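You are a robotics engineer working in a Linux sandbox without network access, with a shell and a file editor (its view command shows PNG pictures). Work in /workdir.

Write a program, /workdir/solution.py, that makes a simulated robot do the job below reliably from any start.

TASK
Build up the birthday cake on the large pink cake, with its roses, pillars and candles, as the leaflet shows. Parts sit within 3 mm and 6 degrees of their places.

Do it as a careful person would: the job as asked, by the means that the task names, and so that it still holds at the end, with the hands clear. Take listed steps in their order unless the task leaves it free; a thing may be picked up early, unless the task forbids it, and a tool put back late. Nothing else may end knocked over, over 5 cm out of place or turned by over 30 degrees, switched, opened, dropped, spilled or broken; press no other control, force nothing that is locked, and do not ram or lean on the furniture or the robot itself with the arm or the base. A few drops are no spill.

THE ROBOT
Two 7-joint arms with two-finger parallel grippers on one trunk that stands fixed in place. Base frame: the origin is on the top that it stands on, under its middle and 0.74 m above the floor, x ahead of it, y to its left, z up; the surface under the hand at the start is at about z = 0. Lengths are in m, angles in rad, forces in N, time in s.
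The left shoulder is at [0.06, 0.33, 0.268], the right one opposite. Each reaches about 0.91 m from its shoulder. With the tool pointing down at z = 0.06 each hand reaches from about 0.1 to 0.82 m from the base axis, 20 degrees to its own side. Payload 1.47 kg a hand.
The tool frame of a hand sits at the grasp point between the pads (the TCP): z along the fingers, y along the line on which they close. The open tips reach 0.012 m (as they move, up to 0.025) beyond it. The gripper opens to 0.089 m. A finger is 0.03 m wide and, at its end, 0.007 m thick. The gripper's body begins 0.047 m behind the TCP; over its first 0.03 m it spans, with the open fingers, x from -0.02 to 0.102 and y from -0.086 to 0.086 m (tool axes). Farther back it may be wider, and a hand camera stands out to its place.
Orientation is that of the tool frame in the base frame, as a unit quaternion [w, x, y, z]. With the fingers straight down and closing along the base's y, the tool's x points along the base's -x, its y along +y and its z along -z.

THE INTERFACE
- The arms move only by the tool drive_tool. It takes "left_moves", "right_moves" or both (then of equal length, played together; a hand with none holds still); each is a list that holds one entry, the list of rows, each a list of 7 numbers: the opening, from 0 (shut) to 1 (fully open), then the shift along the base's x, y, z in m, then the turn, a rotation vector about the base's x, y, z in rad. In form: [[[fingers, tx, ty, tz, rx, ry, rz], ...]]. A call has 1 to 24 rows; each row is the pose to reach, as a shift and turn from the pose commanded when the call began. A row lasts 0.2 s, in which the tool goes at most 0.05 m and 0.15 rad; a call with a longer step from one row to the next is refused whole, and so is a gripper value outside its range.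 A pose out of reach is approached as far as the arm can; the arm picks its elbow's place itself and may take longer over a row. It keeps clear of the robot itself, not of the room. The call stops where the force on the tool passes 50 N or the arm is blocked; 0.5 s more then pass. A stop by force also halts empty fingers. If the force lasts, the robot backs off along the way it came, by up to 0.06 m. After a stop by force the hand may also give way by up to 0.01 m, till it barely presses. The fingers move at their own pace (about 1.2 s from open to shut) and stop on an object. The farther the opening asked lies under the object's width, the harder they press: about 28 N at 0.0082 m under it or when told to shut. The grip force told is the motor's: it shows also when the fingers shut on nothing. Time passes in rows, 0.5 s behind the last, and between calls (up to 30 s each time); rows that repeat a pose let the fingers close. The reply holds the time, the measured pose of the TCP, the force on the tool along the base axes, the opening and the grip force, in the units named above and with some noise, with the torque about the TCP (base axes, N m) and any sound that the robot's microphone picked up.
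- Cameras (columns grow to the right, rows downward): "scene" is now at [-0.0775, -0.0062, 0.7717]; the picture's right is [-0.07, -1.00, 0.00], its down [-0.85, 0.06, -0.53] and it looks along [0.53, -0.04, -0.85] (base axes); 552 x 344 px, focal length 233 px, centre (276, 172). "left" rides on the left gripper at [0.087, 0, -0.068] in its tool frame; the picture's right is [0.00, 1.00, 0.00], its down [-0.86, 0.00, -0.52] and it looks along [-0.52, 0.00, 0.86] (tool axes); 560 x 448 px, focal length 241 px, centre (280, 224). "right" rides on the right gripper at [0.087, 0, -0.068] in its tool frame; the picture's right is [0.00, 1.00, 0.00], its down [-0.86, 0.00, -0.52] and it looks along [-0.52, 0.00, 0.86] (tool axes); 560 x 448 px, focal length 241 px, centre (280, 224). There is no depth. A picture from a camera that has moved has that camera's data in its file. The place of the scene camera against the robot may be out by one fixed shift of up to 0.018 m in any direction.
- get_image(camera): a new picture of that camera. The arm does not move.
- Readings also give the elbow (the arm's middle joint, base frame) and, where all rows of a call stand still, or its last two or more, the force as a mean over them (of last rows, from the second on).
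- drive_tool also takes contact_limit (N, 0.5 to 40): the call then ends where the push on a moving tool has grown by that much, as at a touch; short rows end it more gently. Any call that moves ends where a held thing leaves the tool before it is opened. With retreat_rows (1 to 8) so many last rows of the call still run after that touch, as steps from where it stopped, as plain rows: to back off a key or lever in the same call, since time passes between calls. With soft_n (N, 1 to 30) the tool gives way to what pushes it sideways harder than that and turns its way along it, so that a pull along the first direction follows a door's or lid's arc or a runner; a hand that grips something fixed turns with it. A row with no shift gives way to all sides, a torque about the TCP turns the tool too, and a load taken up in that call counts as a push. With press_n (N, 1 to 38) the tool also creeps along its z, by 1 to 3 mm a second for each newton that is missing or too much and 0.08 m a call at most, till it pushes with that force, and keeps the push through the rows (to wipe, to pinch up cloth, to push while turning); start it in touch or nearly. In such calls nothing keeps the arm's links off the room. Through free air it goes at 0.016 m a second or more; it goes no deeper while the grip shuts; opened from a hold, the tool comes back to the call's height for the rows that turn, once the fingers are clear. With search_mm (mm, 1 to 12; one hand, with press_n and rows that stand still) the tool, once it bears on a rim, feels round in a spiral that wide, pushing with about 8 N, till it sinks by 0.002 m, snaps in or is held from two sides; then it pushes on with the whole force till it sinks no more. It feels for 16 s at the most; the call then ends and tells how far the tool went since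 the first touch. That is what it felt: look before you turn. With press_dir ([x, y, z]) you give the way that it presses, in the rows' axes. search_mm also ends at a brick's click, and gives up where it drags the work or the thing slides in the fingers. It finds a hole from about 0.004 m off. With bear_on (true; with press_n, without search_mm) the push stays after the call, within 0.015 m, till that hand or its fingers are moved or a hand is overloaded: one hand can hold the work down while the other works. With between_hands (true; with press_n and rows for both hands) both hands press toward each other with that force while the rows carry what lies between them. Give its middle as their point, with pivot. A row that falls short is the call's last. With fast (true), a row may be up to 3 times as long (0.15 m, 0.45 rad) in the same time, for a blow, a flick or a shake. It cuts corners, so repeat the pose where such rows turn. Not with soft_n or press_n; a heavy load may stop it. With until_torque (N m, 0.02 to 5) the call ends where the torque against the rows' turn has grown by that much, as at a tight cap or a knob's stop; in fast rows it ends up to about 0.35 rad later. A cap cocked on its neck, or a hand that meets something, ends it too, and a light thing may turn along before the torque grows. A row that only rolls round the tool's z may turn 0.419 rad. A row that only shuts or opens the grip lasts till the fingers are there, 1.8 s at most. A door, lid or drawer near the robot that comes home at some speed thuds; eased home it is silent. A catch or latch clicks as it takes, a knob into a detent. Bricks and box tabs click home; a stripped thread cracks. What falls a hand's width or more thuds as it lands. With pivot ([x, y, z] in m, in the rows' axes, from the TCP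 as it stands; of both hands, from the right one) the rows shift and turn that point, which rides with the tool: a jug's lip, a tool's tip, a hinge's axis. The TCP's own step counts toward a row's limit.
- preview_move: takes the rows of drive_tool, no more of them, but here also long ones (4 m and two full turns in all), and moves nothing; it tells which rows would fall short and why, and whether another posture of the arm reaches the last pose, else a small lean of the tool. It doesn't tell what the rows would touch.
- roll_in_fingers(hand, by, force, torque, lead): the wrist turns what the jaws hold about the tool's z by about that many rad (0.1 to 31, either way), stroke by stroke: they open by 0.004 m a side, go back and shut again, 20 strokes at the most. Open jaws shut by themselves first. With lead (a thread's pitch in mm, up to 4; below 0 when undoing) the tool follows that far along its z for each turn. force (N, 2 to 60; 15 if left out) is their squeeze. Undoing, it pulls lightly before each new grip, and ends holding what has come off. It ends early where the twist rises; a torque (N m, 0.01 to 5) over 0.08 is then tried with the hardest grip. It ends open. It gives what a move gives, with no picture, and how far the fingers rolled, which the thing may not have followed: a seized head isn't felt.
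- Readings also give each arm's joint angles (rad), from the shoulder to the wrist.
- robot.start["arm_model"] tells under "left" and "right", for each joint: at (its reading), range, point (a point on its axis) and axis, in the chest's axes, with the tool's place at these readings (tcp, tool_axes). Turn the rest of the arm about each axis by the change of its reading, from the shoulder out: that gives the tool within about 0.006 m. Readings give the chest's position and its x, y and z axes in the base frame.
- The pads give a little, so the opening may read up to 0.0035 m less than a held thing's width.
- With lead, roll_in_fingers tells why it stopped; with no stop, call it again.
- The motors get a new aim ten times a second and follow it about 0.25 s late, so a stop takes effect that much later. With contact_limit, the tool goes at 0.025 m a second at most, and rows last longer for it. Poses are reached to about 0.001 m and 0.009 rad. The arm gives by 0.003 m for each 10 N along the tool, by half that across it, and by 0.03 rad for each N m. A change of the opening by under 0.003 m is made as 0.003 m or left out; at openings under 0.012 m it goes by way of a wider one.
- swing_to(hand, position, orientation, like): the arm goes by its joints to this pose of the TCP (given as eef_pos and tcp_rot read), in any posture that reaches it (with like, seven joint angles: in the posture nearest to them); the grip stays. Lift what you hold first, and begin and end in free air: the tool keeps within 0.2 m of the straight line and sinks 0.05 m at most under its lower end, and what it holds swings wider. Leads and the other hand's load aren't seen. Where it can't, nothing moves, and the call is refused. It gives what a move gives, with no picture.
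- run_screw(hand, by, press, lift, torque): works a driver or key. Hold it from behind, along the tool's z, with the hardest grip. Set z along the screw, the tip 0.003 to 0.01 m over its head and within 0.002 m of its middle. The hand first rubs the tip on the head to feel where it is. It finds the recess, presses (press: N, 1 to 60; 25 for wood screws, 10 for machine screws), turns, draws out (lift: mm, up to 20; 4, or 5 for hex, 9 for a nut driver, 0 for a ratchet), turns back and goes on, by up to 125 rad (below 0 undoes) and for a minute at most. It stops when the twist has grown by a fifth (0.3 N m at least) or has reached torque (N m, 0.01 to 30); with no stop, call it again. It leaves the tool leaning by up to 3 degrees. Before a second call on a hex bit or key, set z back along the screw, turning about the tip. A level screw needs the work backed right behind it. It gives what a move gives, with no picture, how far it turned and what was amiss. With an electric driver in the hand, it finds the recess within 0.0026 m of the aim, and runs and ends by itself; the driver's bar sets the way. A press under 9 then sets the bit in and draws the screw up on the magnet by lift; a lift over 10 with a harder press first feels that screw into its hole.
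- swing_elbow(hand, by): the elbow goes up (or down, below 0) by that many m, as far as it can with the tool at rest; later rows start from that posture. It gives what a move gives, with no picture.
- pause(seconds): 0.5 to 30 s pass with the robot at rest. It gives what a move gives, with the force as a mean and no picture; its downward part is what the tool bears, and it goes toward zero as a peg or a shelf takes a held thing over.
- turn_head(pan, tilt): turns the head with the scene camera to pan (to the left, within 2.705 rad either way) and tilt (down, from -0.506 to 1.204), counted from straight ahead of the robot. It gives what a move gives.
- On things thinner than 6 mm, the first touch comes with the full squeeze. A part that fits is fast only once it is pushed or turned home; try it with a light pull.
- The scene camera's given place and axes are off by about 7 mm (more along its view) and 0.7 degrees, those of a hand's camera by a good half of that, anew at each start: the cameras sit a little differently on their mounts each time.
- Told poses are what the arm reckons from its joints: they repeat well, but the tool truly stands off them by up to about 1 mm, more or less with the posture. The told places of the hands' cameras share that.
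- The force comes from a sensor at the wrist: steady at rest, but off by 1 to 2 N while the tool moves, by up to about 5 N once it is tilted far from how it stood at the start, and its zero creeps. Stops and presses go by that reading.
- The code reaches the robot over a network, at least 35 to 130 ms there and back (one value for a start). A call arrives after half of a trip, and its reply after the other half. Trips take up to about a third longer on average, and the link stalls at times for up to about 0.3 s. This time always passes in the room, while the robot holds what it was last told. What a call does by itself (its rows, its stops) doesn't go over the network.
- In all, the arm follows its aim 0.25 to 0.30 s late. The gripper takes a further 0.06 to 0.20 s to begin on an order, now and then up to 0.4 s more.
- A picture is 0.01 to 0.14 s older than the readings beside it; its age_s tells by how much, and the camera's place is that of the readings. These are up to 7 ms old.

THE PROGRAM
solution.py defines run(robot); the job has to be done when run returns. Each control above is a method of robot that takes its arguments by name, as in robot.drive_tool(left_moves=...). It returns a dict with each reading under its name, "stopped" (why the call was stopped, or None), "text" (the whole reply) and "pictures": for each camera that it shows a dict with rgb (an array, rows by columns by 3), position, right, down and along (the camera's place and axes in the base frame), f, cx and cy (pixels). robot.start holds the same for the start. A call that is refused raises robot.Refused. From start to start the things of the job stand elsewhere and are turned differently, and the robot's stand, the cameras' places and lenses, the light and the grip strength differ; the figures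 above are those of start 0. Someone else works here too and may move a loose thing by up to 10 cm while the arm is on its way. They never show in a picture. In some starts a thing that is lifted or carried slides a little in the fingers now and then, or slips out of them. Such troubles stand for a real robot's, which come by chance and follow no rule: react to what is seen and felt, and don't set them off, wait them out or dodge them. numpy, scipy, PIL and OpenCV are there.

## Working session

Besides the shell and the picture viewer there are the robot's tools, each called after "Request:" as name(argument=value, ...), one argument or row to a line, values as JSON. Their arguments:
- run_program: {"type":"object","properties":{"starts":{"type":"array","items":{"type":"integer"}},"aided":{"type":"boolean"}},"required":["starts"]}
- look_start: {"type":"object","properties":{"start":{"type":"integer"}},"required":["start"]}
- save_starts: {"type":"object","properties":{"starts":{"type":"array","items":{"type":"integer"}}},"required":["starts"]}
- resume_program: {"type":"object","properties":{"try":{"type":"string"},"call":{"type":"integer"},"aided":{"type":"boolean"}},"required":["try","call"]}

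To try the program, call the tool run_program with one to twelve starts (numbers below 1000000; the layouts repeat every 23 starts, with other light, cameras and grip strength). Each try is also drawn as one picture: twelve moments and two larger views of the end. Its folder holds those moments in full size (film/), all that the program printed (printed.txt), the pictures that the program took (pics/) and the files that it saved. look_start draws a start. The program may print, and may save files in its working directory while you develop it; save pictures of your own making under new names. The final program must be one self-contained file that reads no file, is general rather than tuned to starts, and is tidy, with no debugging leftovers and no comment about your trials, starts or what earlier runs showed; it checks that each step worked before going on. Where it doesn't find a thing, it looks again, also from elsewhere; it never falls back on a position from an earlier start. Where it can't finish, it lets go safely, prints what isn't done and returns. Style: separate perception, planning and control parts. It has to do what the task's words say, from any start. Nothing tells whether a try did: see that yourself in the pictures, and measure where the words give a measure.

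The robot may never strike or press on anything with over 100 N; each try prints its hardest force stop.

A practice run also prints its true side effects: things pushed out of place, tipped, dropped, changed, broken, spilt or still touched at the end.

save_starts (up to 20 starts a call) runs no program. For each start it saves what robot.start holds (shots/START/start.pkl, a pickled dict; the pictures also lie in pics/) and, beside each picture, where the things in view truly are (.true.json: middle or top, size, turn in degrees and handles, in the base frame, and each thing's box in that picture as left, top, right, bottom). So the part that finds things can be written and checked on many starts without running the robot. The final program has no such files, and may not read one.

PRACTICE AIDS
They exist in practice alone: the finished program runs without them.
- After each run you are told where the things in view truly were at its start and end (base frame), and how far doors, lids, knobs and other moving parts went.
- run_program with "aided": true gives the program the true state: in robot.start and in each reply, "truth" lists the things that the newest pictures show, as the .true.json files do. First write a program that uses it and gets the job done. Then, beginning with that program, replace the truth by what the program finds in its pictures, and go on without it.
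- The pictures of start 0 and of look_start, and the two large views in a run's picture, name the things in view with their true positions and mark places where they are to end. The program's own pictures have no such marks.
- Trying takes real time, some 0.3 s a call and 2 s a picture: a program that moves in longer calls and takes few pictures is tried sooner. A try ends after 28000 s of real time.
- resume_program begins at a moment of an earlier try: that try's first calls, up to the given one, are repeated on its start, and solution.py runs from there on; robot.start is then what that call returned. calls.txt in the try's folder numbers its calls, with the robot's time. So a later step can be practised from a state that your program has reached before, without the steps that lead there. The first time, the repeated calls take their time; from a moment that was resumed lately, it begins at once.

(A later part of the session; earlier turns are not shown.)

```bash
        self.move(seat.host, frame(origin=shift))
        for i, offset in offsets.items():
            sight = unit(seat.mouth - views[i].eye)
            views[i] = views[i].moved(shift - sight * (shift @ sight) - offset)
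        return views

    def views_round(self, thing, ranges, elevations):
        """Two pictures of a thing's top from different sides."""
        points, views = thing.top + UP * MM + 0.6 * thing.shape.radii[0] * circle(4), []
        for _ in range(2):
            views.append(self.look_at(HANDS, points, self.world.solids([thing]), views, ranges, elevations))
        return views

    def locate(self, cake, span, rise=0.0):
        """Corrects a cake's pose by its marks; it may be off by that much sideways and upward."""
        views = self.views_round(cake, 1.5 * cake.shape.radius + np.array([0.06, 0.1, 0.15]), [0.85, 1.05, 0.7])
        marks = self.landmarks(cake, cake.top)
        views = [view.past(self.world.solids([cake, *marks.parts])) for view in views]
        motion, fit = marks.motion(views, span, np.pi / 4, rise, self.random)
        if fit < MARKS_FIT:
            raise Lost(cake.shape, cake.top)
        self.move(cake, motion)

    def search_cake(self, shape):
        """Looks for a cake that is not where it was."""
        if shape is SMALL_CAKE:
            return self.locate(self.small, 40 * MM)
        views = itertools.islice(self.sweep(self.cake.top, np.full(2, 0.2), (0.36, 0.45)), 4)
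        top = find_pink_disc([view.past() for view in views], self.mat)
        if top is not None:
            self.move(self.cake, frame(origin=(top - self.cake.top) * [1, 1, 0]))
        return self.locate(self.cake, 20 * MM)

    def find_spike(self, seat):
        """Moves the small cake's seat to where the plate's spike truly stands."""
        plate = next(other.part for other in self.placed() if other.shape is PLATE)
        views = self.register(self.views_round(plate, [0.22, 0.26, 0.3], [0.7, 0.9]), seat)
        fitter = Fitter(PLATE, [view.past(self.world.solids([plate])) for view in views], self.random)
        pose, _, fit = fitter.refine(plate.pose, 1.5 * MM, 0.01, 0.01)
        if fit > FAINT_FIT:
            seat.shift((pose - seat.pose)[:3, 3] * [1, 1, 0])

    def gauge(self, part, seat):
        """How far a part that has been left in a seat is from home."""
        cameras = {hand: self.arms.pose(hand) @ self.arms.mounts[hand] for hand in HANDS}
        views = [self.arms.picture(hand) for hand, camera in cameras.items()
                 if norm(seat.mouth - camera[:3, 3]) < 0.3 and angle_between(seat.mouth - camera[:3, 3], camera[:3, 2]) < 0.75]
        for attempt in range(3):
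            if attempt or not views:
                views = [self.look_at(HANDS, part.top[None] + UP * MM, self.world.solids([part]), views, [0.16, 0.2, 0.25], [0.6, 0.8])]
            views = self.register(views, seat, hidden=seat.hole)
            height, fit = height_over_seat([view.past(self.world.solids([part])) for view in views], seat)
            if fit > FAINT_FIT:
                return height
        return self.forget(part)

    def review(self, seats):
        """Looks over filled seats; one whose part does not show in it counts as free again."""
        views = []
        while seats and len(views) < 4:
            tops = np.array([seat.part.top + UP * MM for seat in seats])
            views.append(self.look_at(HANDS, tops, self.world.solids(), views, [0.2, 0.25, 0.3], [0.75, 0.6, 0.95]))
            found = [height_over_seat([views[-1].past(self.world.solids([seat.part]))], seat) for seat in seats]
            seats = [seat for seat, (height, fit) in zip(seats, found) if fit < FAINT_FIT or height > 4 * MM]
        for seat in seats:
            seat.part = None

''')
cut('s','    def watch(',None,'''    def watch(self, hand, thing, seat, track):
        """Pictures from both hands of a thing held over its seat; `track` lists postures that the hand will take."""
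        arm, views = self.planner.arms[hand], [self.arms.picture(hand)]
        ends = thing.top + np.outer(thing.shape.length - np.array([0, 5, 12, 22]) * MM, thing.axis)
        points = np.vstack([seat.mouth + UP * MM + 3 * MM * circle(3), ends])
        blockers = self.world.solids() + arm.solids(self.arms.joints(hand), self.arms.pose(hand), self.arms.opening(hand))
        rival = self.planner.occupied(hand, np.vstack([track, self.arms.joints(hand)]), self.arms.body(hand))
        looks = [(points, np.array([0.14, 0.17, 0.21, 0.27]), [0.6, 0.45, 0.8])]
        if thing.shape is PLATE:
            looks = [(transform(thing.pose, FEET + UP * 8 * MM), np.array([0.17, 0.2, 0.24, 0.3]), [0.12, 0.03, 0.22])] * 2
        for points, ranges, elevations in looks:
            with contextlib.suppress(NoWay):
                views.append(self.look_at([OTHER[hand]], points, blockers, views, ranges, elevations, rival))
        return views
''')
E
cat > src/t_bear.py <<'E'
# ======================================================================================
# Control: the small cake
# ======================================================================================

LEAST_WEIGHT = 1.7


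class Bearer:
    """Carries the small cake on the fingers of both hands, which touch nothing but its board."""

    def __init__(self, arms, cake, plan):
        self.arms, self.cake, self.way, self.moves = arms, cake, plan.way, plan.moves
        self.holds, self.tare = {}, 0.0

    def mount(self):
        """Brings the cake onto the spike, or else back to where it stood; tells whether it got there."""
        self.approach()
        self.slip_under()
        self.carry(shifted(self.way[0], UP * 14 * MM), 1.2 * MM)
        threaded = False
        if self.weight() > LEAST_WEIGHT:
            self.carry(self.way[2])
            self.carry(self.way[-2])
            threaded = self.thread()
            if not threaded:
                self.carry(self.way[-2])
                self.carry(self.way[2])
                self.carry(shifted(self.way[0], UP * 14 * MM))
        self.set_down(self.way[-1 if threaded else 0])
        return threaded

    def pose(self):
        """Where the hands bear the cake."""
        return blend(*(self.arms.pose(hand) @ hold for hand, hold in self.holds.items()), 0.5)

    def weight(self):
        self.arms.rest()
        return -sum(self.arms.force(hand)[2] for hand in HANDS) - self.tare

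    def carry(self, goal, pace=6 * MM):
        self.arms.bear(self.pose(), goal, pace)

    def sink(self, height):
        self.arms.bear(self.pose(), shifted(self.pose(), UP * (height - self.pose()[2, 3])), 0.8 * MM, contact_limit=5)

    def approach(self):
        """Takes both hands to their places beside the cake."""
        for move in self.moves:
            self.arms.grip(move.hand, move.opening)
        for first, second in (self.moves[::-1], self.moves):
            self.arms.go(first.hand, first.tool, first.joints[0])
            with contextlib.suppress(NoWay):
                return self.arms.go(second.hand, second.tool, second.joints[0], may_shift_other=False)
        raise NoWay('no free way for both arms')

    def slip_under(self):
        """Slides the fingers down beside the cake's board, and then in under its rim."""
        tools = {move.hand: self.cake.pose @ inverse(move.hold) for move in self.moves}
        clear = {hand: outward(tool, self.cake.pose, SQUEEZE + RIM_SLACK) for hand, tool in tools.items()}
        for back, pace in ((25 * MM, 10 * MM), (0, 3 * MM)):
            if self.arms.slide_all({hand: drawn_back(tool, back) for hand, tool in clear.items()}, pace, 2, contact_limit=5):
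                self.arms.slide_all({move.hand: move.tool for move in self.moves}, 10 * MM)
                raise Setback('the fingers met something on their way under the small cake')
        self.tare = self.weight()
        self.arms.slide_all(tools, 1 * MM, 2, contact_limit=12)
        self.holds = {hand: inverse(self.arms.pose(hand)) @ self.cake.pose for hand in HANDS}

    def thread(self):
        """Lowers the cake over the spike's tip. If the tip takes its weight, it has missed, and it tries beside that."""
        home = self.way[-1]
        tip = home[2, 3] + SMALL_CAKE.entry
        for shift in [np.zeros(3), *(3.5 * MM * circle(6))]:
            for pace in (4 * MM, 1 * MM):
                self.carry(shifted(home, shift + UP * (SMALL_CAKE.entry + 7 * MM)), pace)
            full = self.weight()
            for depth in (2 * MM, 7 * MM, 12 * MM):
                self.sink(tip - depth)
                if self.weight() < full - LEAST_WEIGHT:
                    break
            else:
                return True
            self.carry(shifted(self.pose(), UP * (tip + 7 * MM - self.pose()[2, 3])), 1.2 * MM)
        return False

    def set_down(self, home):
        """Lowers the cake till it stands, and draws the fingers out from under it."""
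        self.sink(home[2, 3] - 1 * MM)
        self.cake.place(home)
        clear = {hand: outward(self.arms.pose(hand), home, SQUEEZE + RIM_SLACK) for hand in HANDS}
        self.arms.slide_all(clear, 1 * MM, 1)
        self.arms.slide_all({hand: drawn_back(tool, STAND_OFF) for hand, tool in clear.items()}, 8 * MM)


E
python3 - <<'E'
exec(open('/workdir/tmp/ed.py').read())
sub('n','''def raised(poses''','''def drawn_back(tool, distance):
    return shifted(tool, -distance * tool[:3, 2])


def raised(poses''')
cut('u','FAIR_COST,','    def choose(','''FAIR_COST, DETOUR_COST, PATIENCE = 8.0, 4.5, 12
TOUCH, PUSH, PULL = 3.0, 6.5, 14.0


class Builder:
    """Brings the parts into their seats, one after the other."""

    def __init__(self, robot):
        self.world = World()
        self.planner = Planner(robot.start, self.world)
        self.handling = Handling(self.planner)
        self.arms = Arms(robot, self.planner)
        self.scout = Scout(self.arms)
        self.close_views, self.detours = {}, collections.Counter()
        self.held, self.fumbles = None, 0

    def build(self):
        """Takes the leaflet's steps in order. The roses, which stay within reach, are checked again at the end."""
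        if not self.scout.seats:
            self.scout.survey()
        for seats in self.scout.seats + self.scout.seats[:1]:
            self.complete(seats)
            if len(seats) > 1:
                with contextlib.suppress(NoWay):
                    self.scout.review(seats)
                self.complete(seats)

    def finish(self):
        """Puts down whatever is still in a hand, and takes the hands away from the work."""
        for _ in range(3):
            with contextlib.suppress(Setback):
                if self.held:
                    self.lay_down([])
        with contextlib.suppress(Setback):
            self.arms.park()

    def undone(self):
        """The names of the parts that are not in their places."""
        if not self.scout.seats:
            return ['all parts']
        return [seat.shape.name for seats in self.scout.seats for seat in seats if not seat.part]

    def complete(self, seats):
        """Works till the seats of one step are filled, and sorts out what goes wrong on the way."""
        trouble, in_vain = None, 0
        while free := [seat for seat in seats if not seat.part]:
            if in_vain > PATIENCE:
                raise trouble or Setback(f'a {free[0].shape.name} would not go into its place')
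            self.handling.whim = 0.1 * max(in_vain - 1, 0)
            try:
                if trouble:
                    self.recover(trouble)
                trouble = None
                self.advance(free)
            except Setback as setback:
                trouble = setback
            in_vain = 0 if any(seat.part for seat in free) else in_vain + 1

    def recover(self, trouble):
        """Finds out again what the trouble has put in doubt."""
        self.close_views.clear()
        if self.held:
            self.fumbles += 1
            self.feel()
        if isinstance(trouble, NoWay):
            self.arms.park()
        elif isinstance(trouble, Lost) and trouble.shape in PARTS:
            self.scout.search(trouble.shape, trouble.spot)
        elif isinstance(trouble, Lost):
            self.scout.search_cake(trouble.shape)

    def advance(self, seats):
        """Takes one step toward filling the seats: seats a part, or brings it to where it is easier to take."""
        if self.held:
            hand, thing, hold = self.held
            put = self.insertion(seats, thing, hand, hold[None], np.zeros(1)) if self.fumbles < 3 else None
        elif seats[0].shape is SMALL_CAKE:
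            return self.mount(seats[0])
        else:
            thing, pick, put = self.choose(seats)
            if seat := self.seat_under(thing, seats):
                return self.confirm(thing, seat)
            if pick is None:
                return self.drag(thing)
            self.take(thing, pick)
        if put is None:
            return self.lay_down(seats)
        return self.insert(min(seats, key=lambda seat: norm((put.tool @ put.hold - seat.pose)[:3, 3])), put)

    def mount(self, seat):
        """Sets the small cake on the spike, once there is room for the hands on both sides of it."""
        scout, small = self.scout, self.scout.small
        if scout.lacking(HOLDER):
            scout.search(HOLDER, small.top)
        scout.find_spike(seat)
        scout.locate(small, 20 * MM)
        plan = plan_cradle(self.handling, small, seat)
        if plan is None:
            return self.clear_stand(seat)
        if not Bearer(self.arms, small, plan).mount():
            raise Setback('the small cake did not get onto the spike')
        scout.locate(small, 8 * MM, 12 * MM)
        if norm(small.top - seat.pose[:3, 3]) > 4 * MM:
            raise Setback('the small cake does not sit on the plate')
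        seat.part = small
        return None

    def clear_stand(self, seat):
        """Takes away a loose part that keeps the hands from the small cake."""
        small = self.scout.small
        near = sorted(self.scout.loose(HOLDER) + self.scout.loose(CANDLE), key=lambda thing: small.distance(thing.middle))
        thing = next((thing for i, thing in enumerate(near) if plan_cradle(self.handling, small, seat, near[:i + 1])), None)
        if thing is None:
            raise Setback('no way to take the small cake')
        self.close_views[thing] = self.scout.inspect(thing)
        detour = self.handling.paired(thing, functools.partial(self.laying, thing), False)
        if detour is None:
            return self.drag(thing)
        self.take(thing, detour[0])
        return self.lay_down([])

    @staticmethod
    def seat_under(thing, seats):
        """The seat in which a part stands already, or None."""
        for seat in seats:
            miss = thing.top - seat.pose[:3, 3]
            if seat.shape is thing.shape and thing.axis[2] < -0.99 and norm(miss[:2]) < 3 * MM and miss[2] < seat.shape.entry - 4 * MM:
                return seat
        return None

''')
sub('u','''"""The part to take next, its pick, and its insertion or None. Awkward parts go first, while there is most room."""''','''"""The part to take next, and its pick and insertion if it has any. Awkward parts go first, while there is most room."""''')
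sub('u','''            direct = self.handling.paired(thing, functools.partial(self.insertion, seats, thing), True)
''','''            if self.seat_under(thing, seats):
                return thing, None, None
            direct = self.handling.paired(thing, functools.partial(self.insertion, seats, thing), True)
''')
sub('u','''        raise Setback(f'no way to take a {parts[0].name}')
''','''        return min(parts, key=lambda thing: self.detours[thing]), None, None
''')
sub('u',"floor = level_under(pose[:3, 3], self.world.platforms(pose[:3, 3], 0)[:1])","floor = level_under(pose[:3, 3], [self.world.mat()])")
cut('u','    def take(',None,'''    def drag(self, thing):
        """Draws a part out of a corner, with the finger tips on top of it."""
        plan = self.handling.dragging(thing)
        self.detours[thing] += 1
        if plan is None:
            raise Setback(f'no way to take a {thing.name}')
        arms, (move, shift) = self.arms, plan
        hand = move.hand
        del self.close_views[thing]
        arms.grip(hand, move.opening)
        arms.go(hand, shifted(move.tool, UP * LIFT), move.joints)
        arms.slide(hand, shifted(move.tool, UP * 8 * MM), 12 * MM, 1)
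        arms.slide(hand, shifted(move.tool, -UP * 5 * MM), 1 * MM, 1, contact_limit=TOUCH)
        start = arms.pose(hand)
        arms.slide(hand, shifted(start, shift), 4 * MM, 1, press_n=5, press_dir=[0, 0, -1], contact_limit=PULL)
        thing.place(shifted(thing.pose, (arms.pose(hand) - start)[:3, 3] * [1, 1, 0]))
        arms.slide(hand, shifted(arms.pose(hand), UP * LIFT), 10 * MM)

    def take(self, thing, pick):
        """Closes in on the part, looks once more, pinches it and lifts it."""
        arms, hand, views, before = self.arms, pick.hand, self.close_views.pop(thing), thing.pose
        arms.grip(hand, pick.opening)
        arms.go(hand, drawn_back(pick.tool, STAND_OFF), pick.joints)
        self.scout.check(thing, views + [arms.picture(hand)])
        tool = self.handling.eased(hand, thing.pose @ inverse(before) @ pick.tool, pick)
        arms.slide(hand, drawn_back(tool, 22 * MM), rests=1)
        arms.slide(hand, tool, 4 * MM, 2, contact_limit=TOUCH + 1)
        if norm(arms.pose(hand)[:3, 3] - tool[:3, 3]) > 4 * MM:
            arms.slide(hand, drawn_back(tool, STAND_OFF))
            raise Setback(f'the fingers met something on their way to a {thing.name}')
        if arms.grip(hand, 0.0) < 2.5 * MM:
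            arms.grip(hand, pick.opening)
            arms.slide(hand, drawn_back(tool, STAND_OFF))
            raise Setback(f'the fingers missed a {thing.name}')
        self.world.items.remove(thing)
        self.note_hold(hand, thing, pinched(inverse(arms.pose(hand)) @ thing.pose, thing.shape))
        arms.slide(hand, shifted(arms.pose(hand), UP * 15 * MM), 5 * MM, contact_limit=PULL)
        arms.slide(hand, shifted(tool, UP * LIFT), 15 * MM)
        self.feel()

    def note_hold(self, hand, thing, hold):
        self.held = (hand, thing, hold)
        self.arms.load[hand] = thing.shape.balls(hold)

    def forget_hold(self):
        self.arms.load[self.held[0]], self.held, self.fumbles = np.zeros((0, 4)), None, 0

    def feel(self):
        """Makes sure that the part is still between the fingers."""
        hand, thing, _ = self.held
        self.arms.rest()
        if self.arms.opening(hand) < 2.5 * MM:
            self.forget_hold()
            raise Lost(thing.shape, self.arms.pose(hand)[:3, 3])

    def let_go(self, opening, rise):
        hand, thing, hold = self.held
        tool = self.arms.pose(hand)
        self.arms.grip(hand, opening)
        self.forget_hold()
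        self.world.add(thing).place(tool @ hold)
        self.arms.slide(hand, shifted(self.arms.pose(hand), UP * 15 * MM), 5 * MM)
        self.arms.slide(hand, shifted(tool, UP * rise))

    def lay_down(self, seats):
        """Lays the held part on a free spot, if possible so that it is easy to take to one of the seats."""
        hand, thing, hold = self.held
        puts = self.layings(thing, hand, hold[None], np.zeros(1), 10)
        if not puts:
            raise Setback(f'no place to lay down a {thing.name}')
        meant = thing.shape is not PLATE and any(seat.shape is thing.shape for seat in seats)
        put = next((put for put in puts if meant and self.serves(put, thing, seats)), puts[0])
        self.arms.go(hand, shifted(put.tool, UP * LIFT), put.joints)
        self.feel()
        self.arms.slide(hand, shifted(put.tool, UP * 15 * MM))
        self.arms.slide(hand, shifted(put.tool, -UP * MM), 2 * MM, 1, contact_limit=TOUCH)
        self.let_go(put.opening, LIFT)
        self.detours[thing] += 1

    def measure_hold(self, seat, put, trust):
        """Looks at the held part over its seat and corrects the hold; returns the part's pose."""
        arms, (hand, thing, hold) = self.arms, self.held
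        thing.place(arms.pose(hand) @ hold)
        views = self.scout.register(self.scout.watch(hand, thing, seat, put.joints), seat, thing.solids)
        pose = fit_held(thing.shape, [view.past(self.world.solids()) for view in views], thing.pose,
                        arms.pose(hand), self.planner.random, trust)[0]
        if thing.shape is PLATE:
            thing.place(pose)
            pose, fit = turn_to_feet([view.past(self.world.solids() + thing.solids, -2.5 * MM) for view in views], pose)
            if fit < NO_FIT:
                raise Setback("the plate's feet do not show")
        self.note_hold(hand, thing, inverse(arms.pose(hand)) @ pose)
        return pose

    def align(self, seat, put, trust):
        """Hovers over the seat till it is known how the part lies in the hand; returns the move that fits that, or None."""
        arms, (hand, thing, _), entry = self.arms, self.held, seat.shape.entry
        for _ in range(4):
            hover = shifted(put.tool, UP * (entry + HOVER - (put.tool @ put.hold - seat.pose)[2, 3]))
            if norm((arms.pose(hand) - hover)[:3, 3]) > 0.03 or np.abs(arms.joints(hand) - put.joints[1]).max() > 0.45:
                arms.go(hand, shifted(put.tool, UP * (entry + LIFT)), put.joints)
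            arms.slide(hand, hover, 12 * MM, 1)
            self.feel()
            pose = self.measure_hold(seat, put, trust)
            put = self.handling.insertion(hand, thing, self.held[2][None], np.zeros(1), [seat], pose)
            if put is None or (steps_between(arms.pose(hand), put.tool, 1, 0.09) == 1 and norm((pose - seat.pose)[:2, 3]) < 5 * MM):
                break
        return put

    def feel_in(self, seat, put, count, span):
        """Lowers the held part into the seat's mouth, trying beside the aim if it bears on the rim; tells whether it went in."""
        arms, hand, entry = self.arms, put.hand, seat.shape.entry
        mouth = shifted(put.tool, UP * (entry - (put.tool @ put.hold - seat.pose)[2, 3]))
        for probe in probes(seat, put.tool, count, span):
            arms.slide(hand, shifted(probe @ mouth, UP * 4 * MM), 6 * MM, 2)
            arms.slide(hand, shifted(probe @ mouth, UP * 3 * MM), 1 * MM, 2)
            idle = arms.force(hand)[2]
            stopped = arms.slide(hand, shifted(probe @ mouth, -UP * min(0.6 * entry, 7 * MM)), 0.8 * MM, 2, contact_limit=TOUCH)
            if not stopped and arms.force(hand)[2] - idle < TOUCH / 2:
                return True
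            arms.slide(hand, shifted(probe @ mouth, UP * 5 * MM), 4 * MM)
        return False

    def insert(self, seat, put):
        """Brings the held part over its seat, feels it in and pushes it home."""
        hand, thing, _ = self.held
        for trust, count, span in ((0.11, 2, 2 * MM), (0.02, 6, 2 * MM), (0.02, 8, 3.5 * MM)):
            put = self.align(seat, put, trust)
            if put is None:
                break
            if self.feel_in(seat, put, count, span):
                self.arms.press(hand, put.tool[2, 3], PUSH)
                self.let_go(put.opening, seat.shape.entry + LIFT)
                return self.confirm(thing, seat)
        self.arms.slide(hand, shifted(self.arms.pose(hand), UP * LIFT))
        return self.lay_down([seat])

    def confirm(self, thing, seat):
        """Checks that the part stands in its seat, and pushes it down while it stands proud."""
        self.close_views.pop(thing, None)
        for _ in range(3):
            height = self.scout.gauge(thing, seat)
            if height < 1.8 * MM:
                seat.part = thing
                return thing.place(seat.pose)
            thing.place(shifted(seat.pose, UP * height))
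            tamp = self.seat_under(thing, [seat]) and self.handling.tamping(thing, seat)
            if not tamp:
                break
            self.arms.grip(tamp.hand, 0.0)
            self.arms.go(tamp.hand, shifted(tamp.tool, UP * LIFT), tamp.joints)
            self.arms.slide(tamp.hand, shifted(tamp.tool, UP * (height + 3 * MM)), 12 * MM, 1)
            self.arms.press(tamp.hand, tamp.tool[2, 3], PUSH)
            self.arms.slide(tamp.hand, shifted(tamp.tool, UP * LIFT))
        raise Setback(f'a {thing.name} does not go home')


''')
E
cat > src/z_run.py <<'E'
def run(robot):
    builder = Builder(robot)
    try:
        builder.build()
    except Setback as setback:
        print(f'Stopped: {setback}.')
    finally:
        builder.finish()
    undone = builder.undone()
    print('Not in place: ' + ', '.join(undone) + '.' if undone else 'The cake is built.')
E
python3 - <<'E'
exec(open('/workdir/tmp/ed.py').read())
D='/workdir/tmp/dev.py'
sub(D,"def _held(r,sh,views,pose,tool,rnd):","def _held(r,sh,views,pose,tool,rnd,trust):")
sub(D,"lambda r,b,h,t,seat:log('* SEATED'","lambda r,b,t,seat:log('* SEATED'")
sub(D,"hook(Scout,'find_small_cake',after=lambda r,s,*a:log('* small',vs(SMALL_CAKE,s.small.pose)))","hook(Scout,'locate',after=lambda r,s,c,*a:log('* locate',c.name,vs(c.shape,c.pose)))\nhook(Builder,'mount',after=lambda r,b,seat:log('* NOTE','SMALL' if seat.part else 'cleared'))\nhook(Builder,'drag',before=lambda b,t:log('* NOTE drag'))\nhook(Handling,'dragging',after=lambda r,*a:log('* dragplan',r and (r[0].cost,r[0].opening,r[1])))\nhook(Scout,'review',after=lambda r,s,seats:log('* NOTE','R'+''.join('?' for x in seats if not x.part)))\nhook(globals(),'find_leaflet',after=lambda r,*a:log('* leaflet',r[0][:3,3],r[0][:3,0],round(r[1],2),[(t['centre'],t.get('yaw'))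 for t in G['robot'].truth or [] if 'leaflet' in t['name']]))")
sub(D,"round(r[1],2),f'd=","round(r[1],2),round(r[2],2),f'd=")
open('/workdir/tmp/r1.py','w').write('''def run(robot):
    b=begin(robot,globals().get('RESUME'))
    try: b.build()
    except Exception: log(traceback.format_exc()); print(traceback.format_exc()[-300:])
    save_state(b,'end'); b.finish(); print(b.undone()); log('* NOTE','DONE' if not b.undone() else 'UNDONE')
''')
open('/workdir/tmp/r2.py','w').write(open('/workdir/tmp/r1.py').read())
Y='/workdir/tmp/dry.py'
sub(Y,"Scout.register=lambda s,v,*a:v","Scout.register=lambda s,v,*a,**k:v\nScout.locate=Scout.find_spike=lambda *a:None\nBearer.weight=lambda s:0. if not s.holds else 3.\nArms.rest=lambda s:None")
sub(Y,"def lay_down(b,h,t,seats):\n    _ld(b,h,t,seats);","def lay_down(b,seats):\n    t=b.held[1]; _ld(b,seats);")
sub(Y,"                if free[0].shape is SMALL_CAKE and not hasattr(b,'stack'): b.scout.small.place(free[0].pose); free[0].part=b.scout.small\n","")
sub(Y,"_rt=Planner.route","_dr=Builder.drag\ndef drag(b,t): b.arms.robot.notes.append('DRAG'); _dr(b,t)\nBuilder.drag=drag\n_pc=plan_cradle\ndef plan_cradle(*a):\n    r=_pc(*a); G['b'].arms.robot.notes.append(str(r and [(round(m.cost,1),m.opening) for m in r.moves]).replace('np.float64','')); return r\n_rt=Planner.route")
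sub(Y,"else: t=b.scout.loose(free[0].shape)[-1]","else: t=b.scout.loose(free[0].shape)[-1]")
E
bash tmp/build.sh tmp/devlog.py tmp/dev.py tmp/r1.py; time bash tmp/all.sh tmp/dry.py 2>&1 | cut -c1-420
```

```text
2769 solution.py
0 cpu 37s t=1002 n=454 smaNone:[((4.1), (0.055)), ((2.5), (0.08))]
1 cpu 40s t=1022 n=458 red2:LAY | smaNone:[((3.2), (0.08)), ((2.1), (0.08))] | hol2:noroute[r [ 0.1  0.9  0.   1.1  0.9  2.1 -1.1]>[ 1.2  1.   0.   0.9 -0.9  2.2  1.5] ends[0.03 0.03]],noroute[r [ 0.1  0.9  0.   1.1  0.9  2.1 -1.1]>[ 1.3  0.6  0.   1.6 -1.   1.8  1.9] ends[0.03  0.027]],noroute[r [ 0.1  0.9  0.   1.1  0.9  2.1 -1.1]>[ 1.3  0.6  0.   1.6 -0.8  1.8  1.4] ends[0.03 0.03]],noroute[r [ 0.1  0.9  0.   1.1 
2 cpu 117s t=988 n=443 red4:DRAG | pil7:LAY | pil8:LAY | smaNone:None,None,None,None,None,None,None,None,None,FAIL no way to take the small cake @mount>clear_stand
3 cpu 38s t=999 n=453 smaNone:[((4.5), (0.055)), ((2.1), (0.08))]
4 cpu 59s t=1098 n=503 yel5:ik?,LAY,LAY | pil8:LAY | smaNone:[((1.6), (0.08)), ((4.0), (0.055))]
6 cpu 44s t=1076 n=501 red0:LAY,ik? | pil9:noroute[r [ 0.2 -0.4 -0.   2.4  0.   1.2  1. ]>[-0.1  0.3  0.   2.1  0.5  0.7  1.3] ends[0.027 0.006]] | smaNone:[((1.6), (0.08)), ((3.8), (0.055))] | hol0:LAY
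7 cpu 44s t=1067 n=485 smaNone:[((4.1), (0.055)), ((2.5), (0.08))] | hol3:LAY,LAY
9 cpu 50s t=958 n=424 pil9:DRAG | smaNone:None,None,None,None,None,None,None,None,None,FAIL no way to take the small cake @mount>clear_stand | hol3:noroute[r [ 0.   0.2  0.   2.2 -1.7 -0.9 -0.5]>[ 0.5  0.4  0.   2.8 -0.8 -0.9 -1.1] ends[0.02  0.013]]
11 cpu 43s t=1001 n=459 pil7:LAY | smaNone:[((1.6), (0.08)), ((3.7), (0.055))]
13 cpu 65s t=1032 n=461 yel3:LAY | yel5:LAY | pil7:LAY | smaNone:None,None,None,None,None,None,None,None,None,FAIL no way to take the small cake @mount>clear_stand
18 cpu 89s t=1060 n=473 red2:noroute[l [ 0.2 -0.   0.   1.5  0.   1.6 -1. ]>[ 1.2  0.7 -0.   1.5 -0.8  1.6  1.3] ends[0.03 0.03]],noroute[l [ 0.2 -0.   0.   1.5  0.   1.6 -1. ]>[ 1.2  0.9 -0.   1.3 -1.1  1.7  1.8] ends[0.03  0.021]] | yel3:LAY | pil6:LAY | pil8:DRAG | smaNone:None,None,None,None,None,None,None,None,None,FAIL no way to take the small cake @mount>clear_stand | hol0:LAY
19 cpu 48s t=929 n=414 smaNone:None,None,None,None,None,None,None,None,None,FAIL no way to take the small cake @mount>clear_stand
real	5m40.000s
user	10m40.936s
sys	0m27.901s
```

```bash
cd /workdir; wc -l src/*; cat src/o_cradle.py; cat src/t_bear.py
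```

```text
   205 src/a_geometry.py
   133 src/b_robot.py
   255 src/c_world.py
   142 src/d_view.py
    72 src/e_scene.py
   108 src/f_cakes.py
   184 src/g_parts.py
   105 src/h_marks.py
   198 src/m_plan.py
   251 src/n_grasp.py
    74 src/o_cradle.py
   200 src/r_motion.py
   303 src/s_scout.py
    93 src/t_bear.py
   335 src/u_job.py
    10 src/z_run.py
  2668 total
# ======================================================================================
# Planning: carrying the small cake
# ======================================================================================

SQUEEZE, RIM_SLACK, UNDER_RIM = 8.5 * MM, 4 * MM, 25.5 * MM
Cradle = collections.namedtuple('Cradle', 'cost way moves')
Cradle.__doc__ = """The poses through which the small cake is carried, and each hand's move for that."""


def cradle_holds():
    """Ways to bear the cake's board on two open fingers that slant under its rim: holds, openings and costs."""
    lean, opening, flip = grid(np.radians([24, 30, 36, 42]), np.array([55, 80]) * MM, [0, np.pi]).T
    axes = about(1, np.pi + lean)
    beyond = (UNDER_RIM - 2 * PAD_HALF_WIDTH * np.sin(lean)) / np.cos(lean)
    rim = np.c_[np.sqrt(SMALL_CAKE.radius ** 2 - opening ** 2 / 4) - SQUEEZE, 0 * lean, 0 * lean - SMALL_CAKE.length]
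    origins = rim - axes[..., 0] * PAD_HALF_WIDTH - axes[..., 2] * (finger_reach(opening) - beyond)[:, None]
    tools = frame(axes @ about(2, flip), origins)
    return inverse(tools) @ upright((0, 0, 0)), opening, 40 * (lean - np.radians(30)) ** 2 + 0.5 * (opening < 0.07)


def outward(tools, cakes, distance):
    """The tool poses, moved level and away from the cake's axis."""
    return shifted(tools, unit((tools - cakes)[..., :3, 3] * [1, 1, 0]) * distance)


def way_between(start, goal):
    """The small cake's poses from its stand, up, across and down onto the spike."""
    height = goal[2, 3] + SMALL_CAKE.entry + UNDER_RIM + 12 * MM
    shares = np.array([0, 0, 0, 0.25, 0.5, 0.75, 1, 1])
    origins = start[:3, 3] + np.outer(shares, (goal - start)[:3, 3])
    origins[1:-1, 2] = height
    origins[1, 2] = (start[2, 3] + height) / 2
    turn = wrap(azimuth_of(goal[:3, 0]) - azimuth_of(start[:3, 0]))
    return upright(origins, azimuth_of(start[:3, 0]) + shares * turn)


def bearers(handling, hand, small, way, sides, ignore):
    """For each side of the cake (a turn about its axis), the moves in which the hand can bear it along the way."""
    holds, openings, costs = cradle_holds()
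    number, side = grid(range(len(holds)), range(len(sides))).T
    holds = holds[number] @ sides[side]
    tools = way @ inverse(holds)[:, None]
    clear = [outward(tools[:, end], way[end], SQUEEZE + RIM_SLACK) for end in (0, -1)]
    paths = np.concatenate([backed(clear[0], [STAND_OFF, 0]), tools, backed(clear[1], [0, STAND_OFF])], 1)
    reached = np.unique(handling.planner.tracks(hand, paths)[0])
    moves = collections.defaultdict(list)
    for i, joints, extra in zip(*handling.rate(hand, paths[reached], openings[number[reached]], ignore)):
        i = reached[i]
        room = handling.planner.clearance(hand, joints, hand_balls(WIDEST)[-1:], None, [small]).min()
        if room > 0:
            cost = costs[number[i]] + extra + 2 * ramp(room, 20 * MM, 0) + handling.planner.random.normal(0, handling.whim)
            moves[side[i]].append(Move(cost, hand, holds[i], openings[number[i]], paths[i, 0], joints))
    return moves


def plan_cradle(handling, small, seat, ignore=()):
    """The cheapest way for both hands to carry the small cake to its seat, with its holes over the pillars; or None."""
    planner, sides, plans = handling.planner, spins(48), []
    for goal in seat.pose @ spins(4):
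        way = way_between(small.pose, goal)
        turn = abs(wrap(azimuth_of(goal[:3, 0]) - azimuth_of(small.pose[:3, 0])))
        if turn < 1.6:
            left, right = (bearers(handling, hand, small, way, sides, [small, *ignore]) for hand in HANDS)
            plans += [Cradle(a.cost + b.cost + 0.5 * turn + 0.12 * askew ** 2, way, (a, b))
                      for side in left for askew in range(-3, 4)
                      for a in left[side] for b in right[(side + askew + len(sides) // 2) % len(sides)]]
    for plan in sorted(plans, key=lambda plan: plan.cost)[:400]:
        balls = [[planner.occupied(move.hand, joints, hand_balls(move.opening)) for joints in move.joints[2::2]]
                 for move in plan.moves]
        if all(planner.apart(a[None, :, :3], a[:, 3], b) > ROUTE_GAP for a, b in zip(*balls)):
            return plan
    return None


# ======================================================================================
# Control: the small cake
# ======================================================================================

LEAST_WEIGHT = 1.7


class Bearer:
    """Carries the small cake on the fingers of both hands, which touch nothing but its board."""

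    def __init__(self, arms, cake, plan):
        self.arms, self.cake, self.way, self.moves = arms, cake, plan.way, plan.moves
        self.holds, self.tare = {}, 0.0

    def mount(self):
        """Brings the cake onto the spike, or else back to where it stood; tells whether it got there."""
        self.approach()
        self.slip_under()
        self.carry(shifted(self.way[0], UP * 14 * MM), 1.2 * MM)
        threaded = False
        if self.weight() > LEAST_WEIGHT:
            self.carry(self.way[2])
            self.carry(self.way[-2])
            threaded = self.thread()
            if not threaded:
                self.carry(self.way[-2])
                self.carry(self.way[2])
                self.carry(shifted(self.way[0], UP * 14 * MM))
        self.set_down(self.way[-1 if threaded else 0])
        return threaded

    def pose(self):
        """Where the hands bear the cake."""
        return blend(*(self.arms.pose(hand) @ hold for hand, hold in self.holds.items()), 0.5)

    def weight(self):
        self.arms.rest()
        return -sum(self.arms.force(hand)[2] for hand in HANDS) - self.tare

    def carry(self, goal, pace=6 * MM):
        self.arms.bear(self.pose(), goal, pace)

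    def sink(self, height):
        self.arms.bear(self.pose(), shifted(self.pose(), UP * (height - self.pose()[2, 3])), 0.8 * MM, contact_limit=5)

    def approach(self):
        """Takes both hands to their places beside the cake."""
        for move in self.moves:
            self.arms.grip(move.hand, move.opening)
        for first, second in (self.moves[::-1], self.moves):
            self.arms.go(first.hand, first.tool, first.joints[0])
            with contextlib.suppress(NoWay):
                return self.arms.go(second.hand, second.tool, second.joints[0], may_shift_other=False)
        raise NoWay('no free way for both arms')

    def slip_under(self):
        """Slides the fingers down beside the cake's board, and then in under its rim."""
        tools = {move.hand: self.cake.pose @ inverse(move.hold) for move in self.moves}
        clear = {hand: outward(tool, self.cake.pose, SQUEEZE + RIM_SLACK) for hand, tool in tools.items()}
        for back, pace in ((25 * MM, 10 * MM), (0, 3 * MM)):
            if self.arms.slide_all({hand: drawn_back(tool, back) for hand, tool in clear.items()}, pace, 2, contact_limit=5):
                self.arms.slide_all({move.hand: move.tool for move in self.moves}, 10 * MM)
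                raise Setback('the fingers met something on their way under the small cake')
        self.tare = self.weight()
        self.arms.slide_all(tools, 1 * MM, 2, contact_limit=12)
        self.holds = {hand: inverse(self.arms.pose(hand)) @ self.cake.pose for hand in HANDS}

    def thread(self):
        """Lowers the cake over the spike's tip. If the tip takes its weight, it has missed, and it tries beside that."""
        home = self.way[-1]
        tip = home[2, 3] + SMALL_CAKE.entry
        for shift in [np.zeros(3), *(3.5 * MM * circle(6))]:
            for pace in (4 * MM, 1 * MM):
                self.carry(shifted(home, shift + UP * (SMALL_CAKE.entry + 7 * MM)), pace)
            full = self.weight()
            for depth in (2 * MM, 7 * MM, 12 * MM):
                self.sink(tip - depth)
                if self.weight() < full - LEAST_WEIGHT:
                    break
            else:
                return True
            self.carry(shifted(self.pose(), UP * (tip + 7 * MM - self.pose()[2, 3])), 1.2 * MM)
        return False

    def set_down(self, home):
        """Lowers the cake till it stands, and draws the fingers out from under it."""
        self.sink(home[2, 3] - 1 * MM)
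        self.cake.place(home)
        clear = {hand: outward(self.arms.pose(hand), home, SQUEEZE + RIM_SLACK) for hand in HANDS}
        self.arms.slide_all(clear, 1 * MM, 1)
        self.arms.slide_all({hand: drawn_back(tool, STAND_OFF) for hand, tool in clear.items()}, 8 * MM)
```

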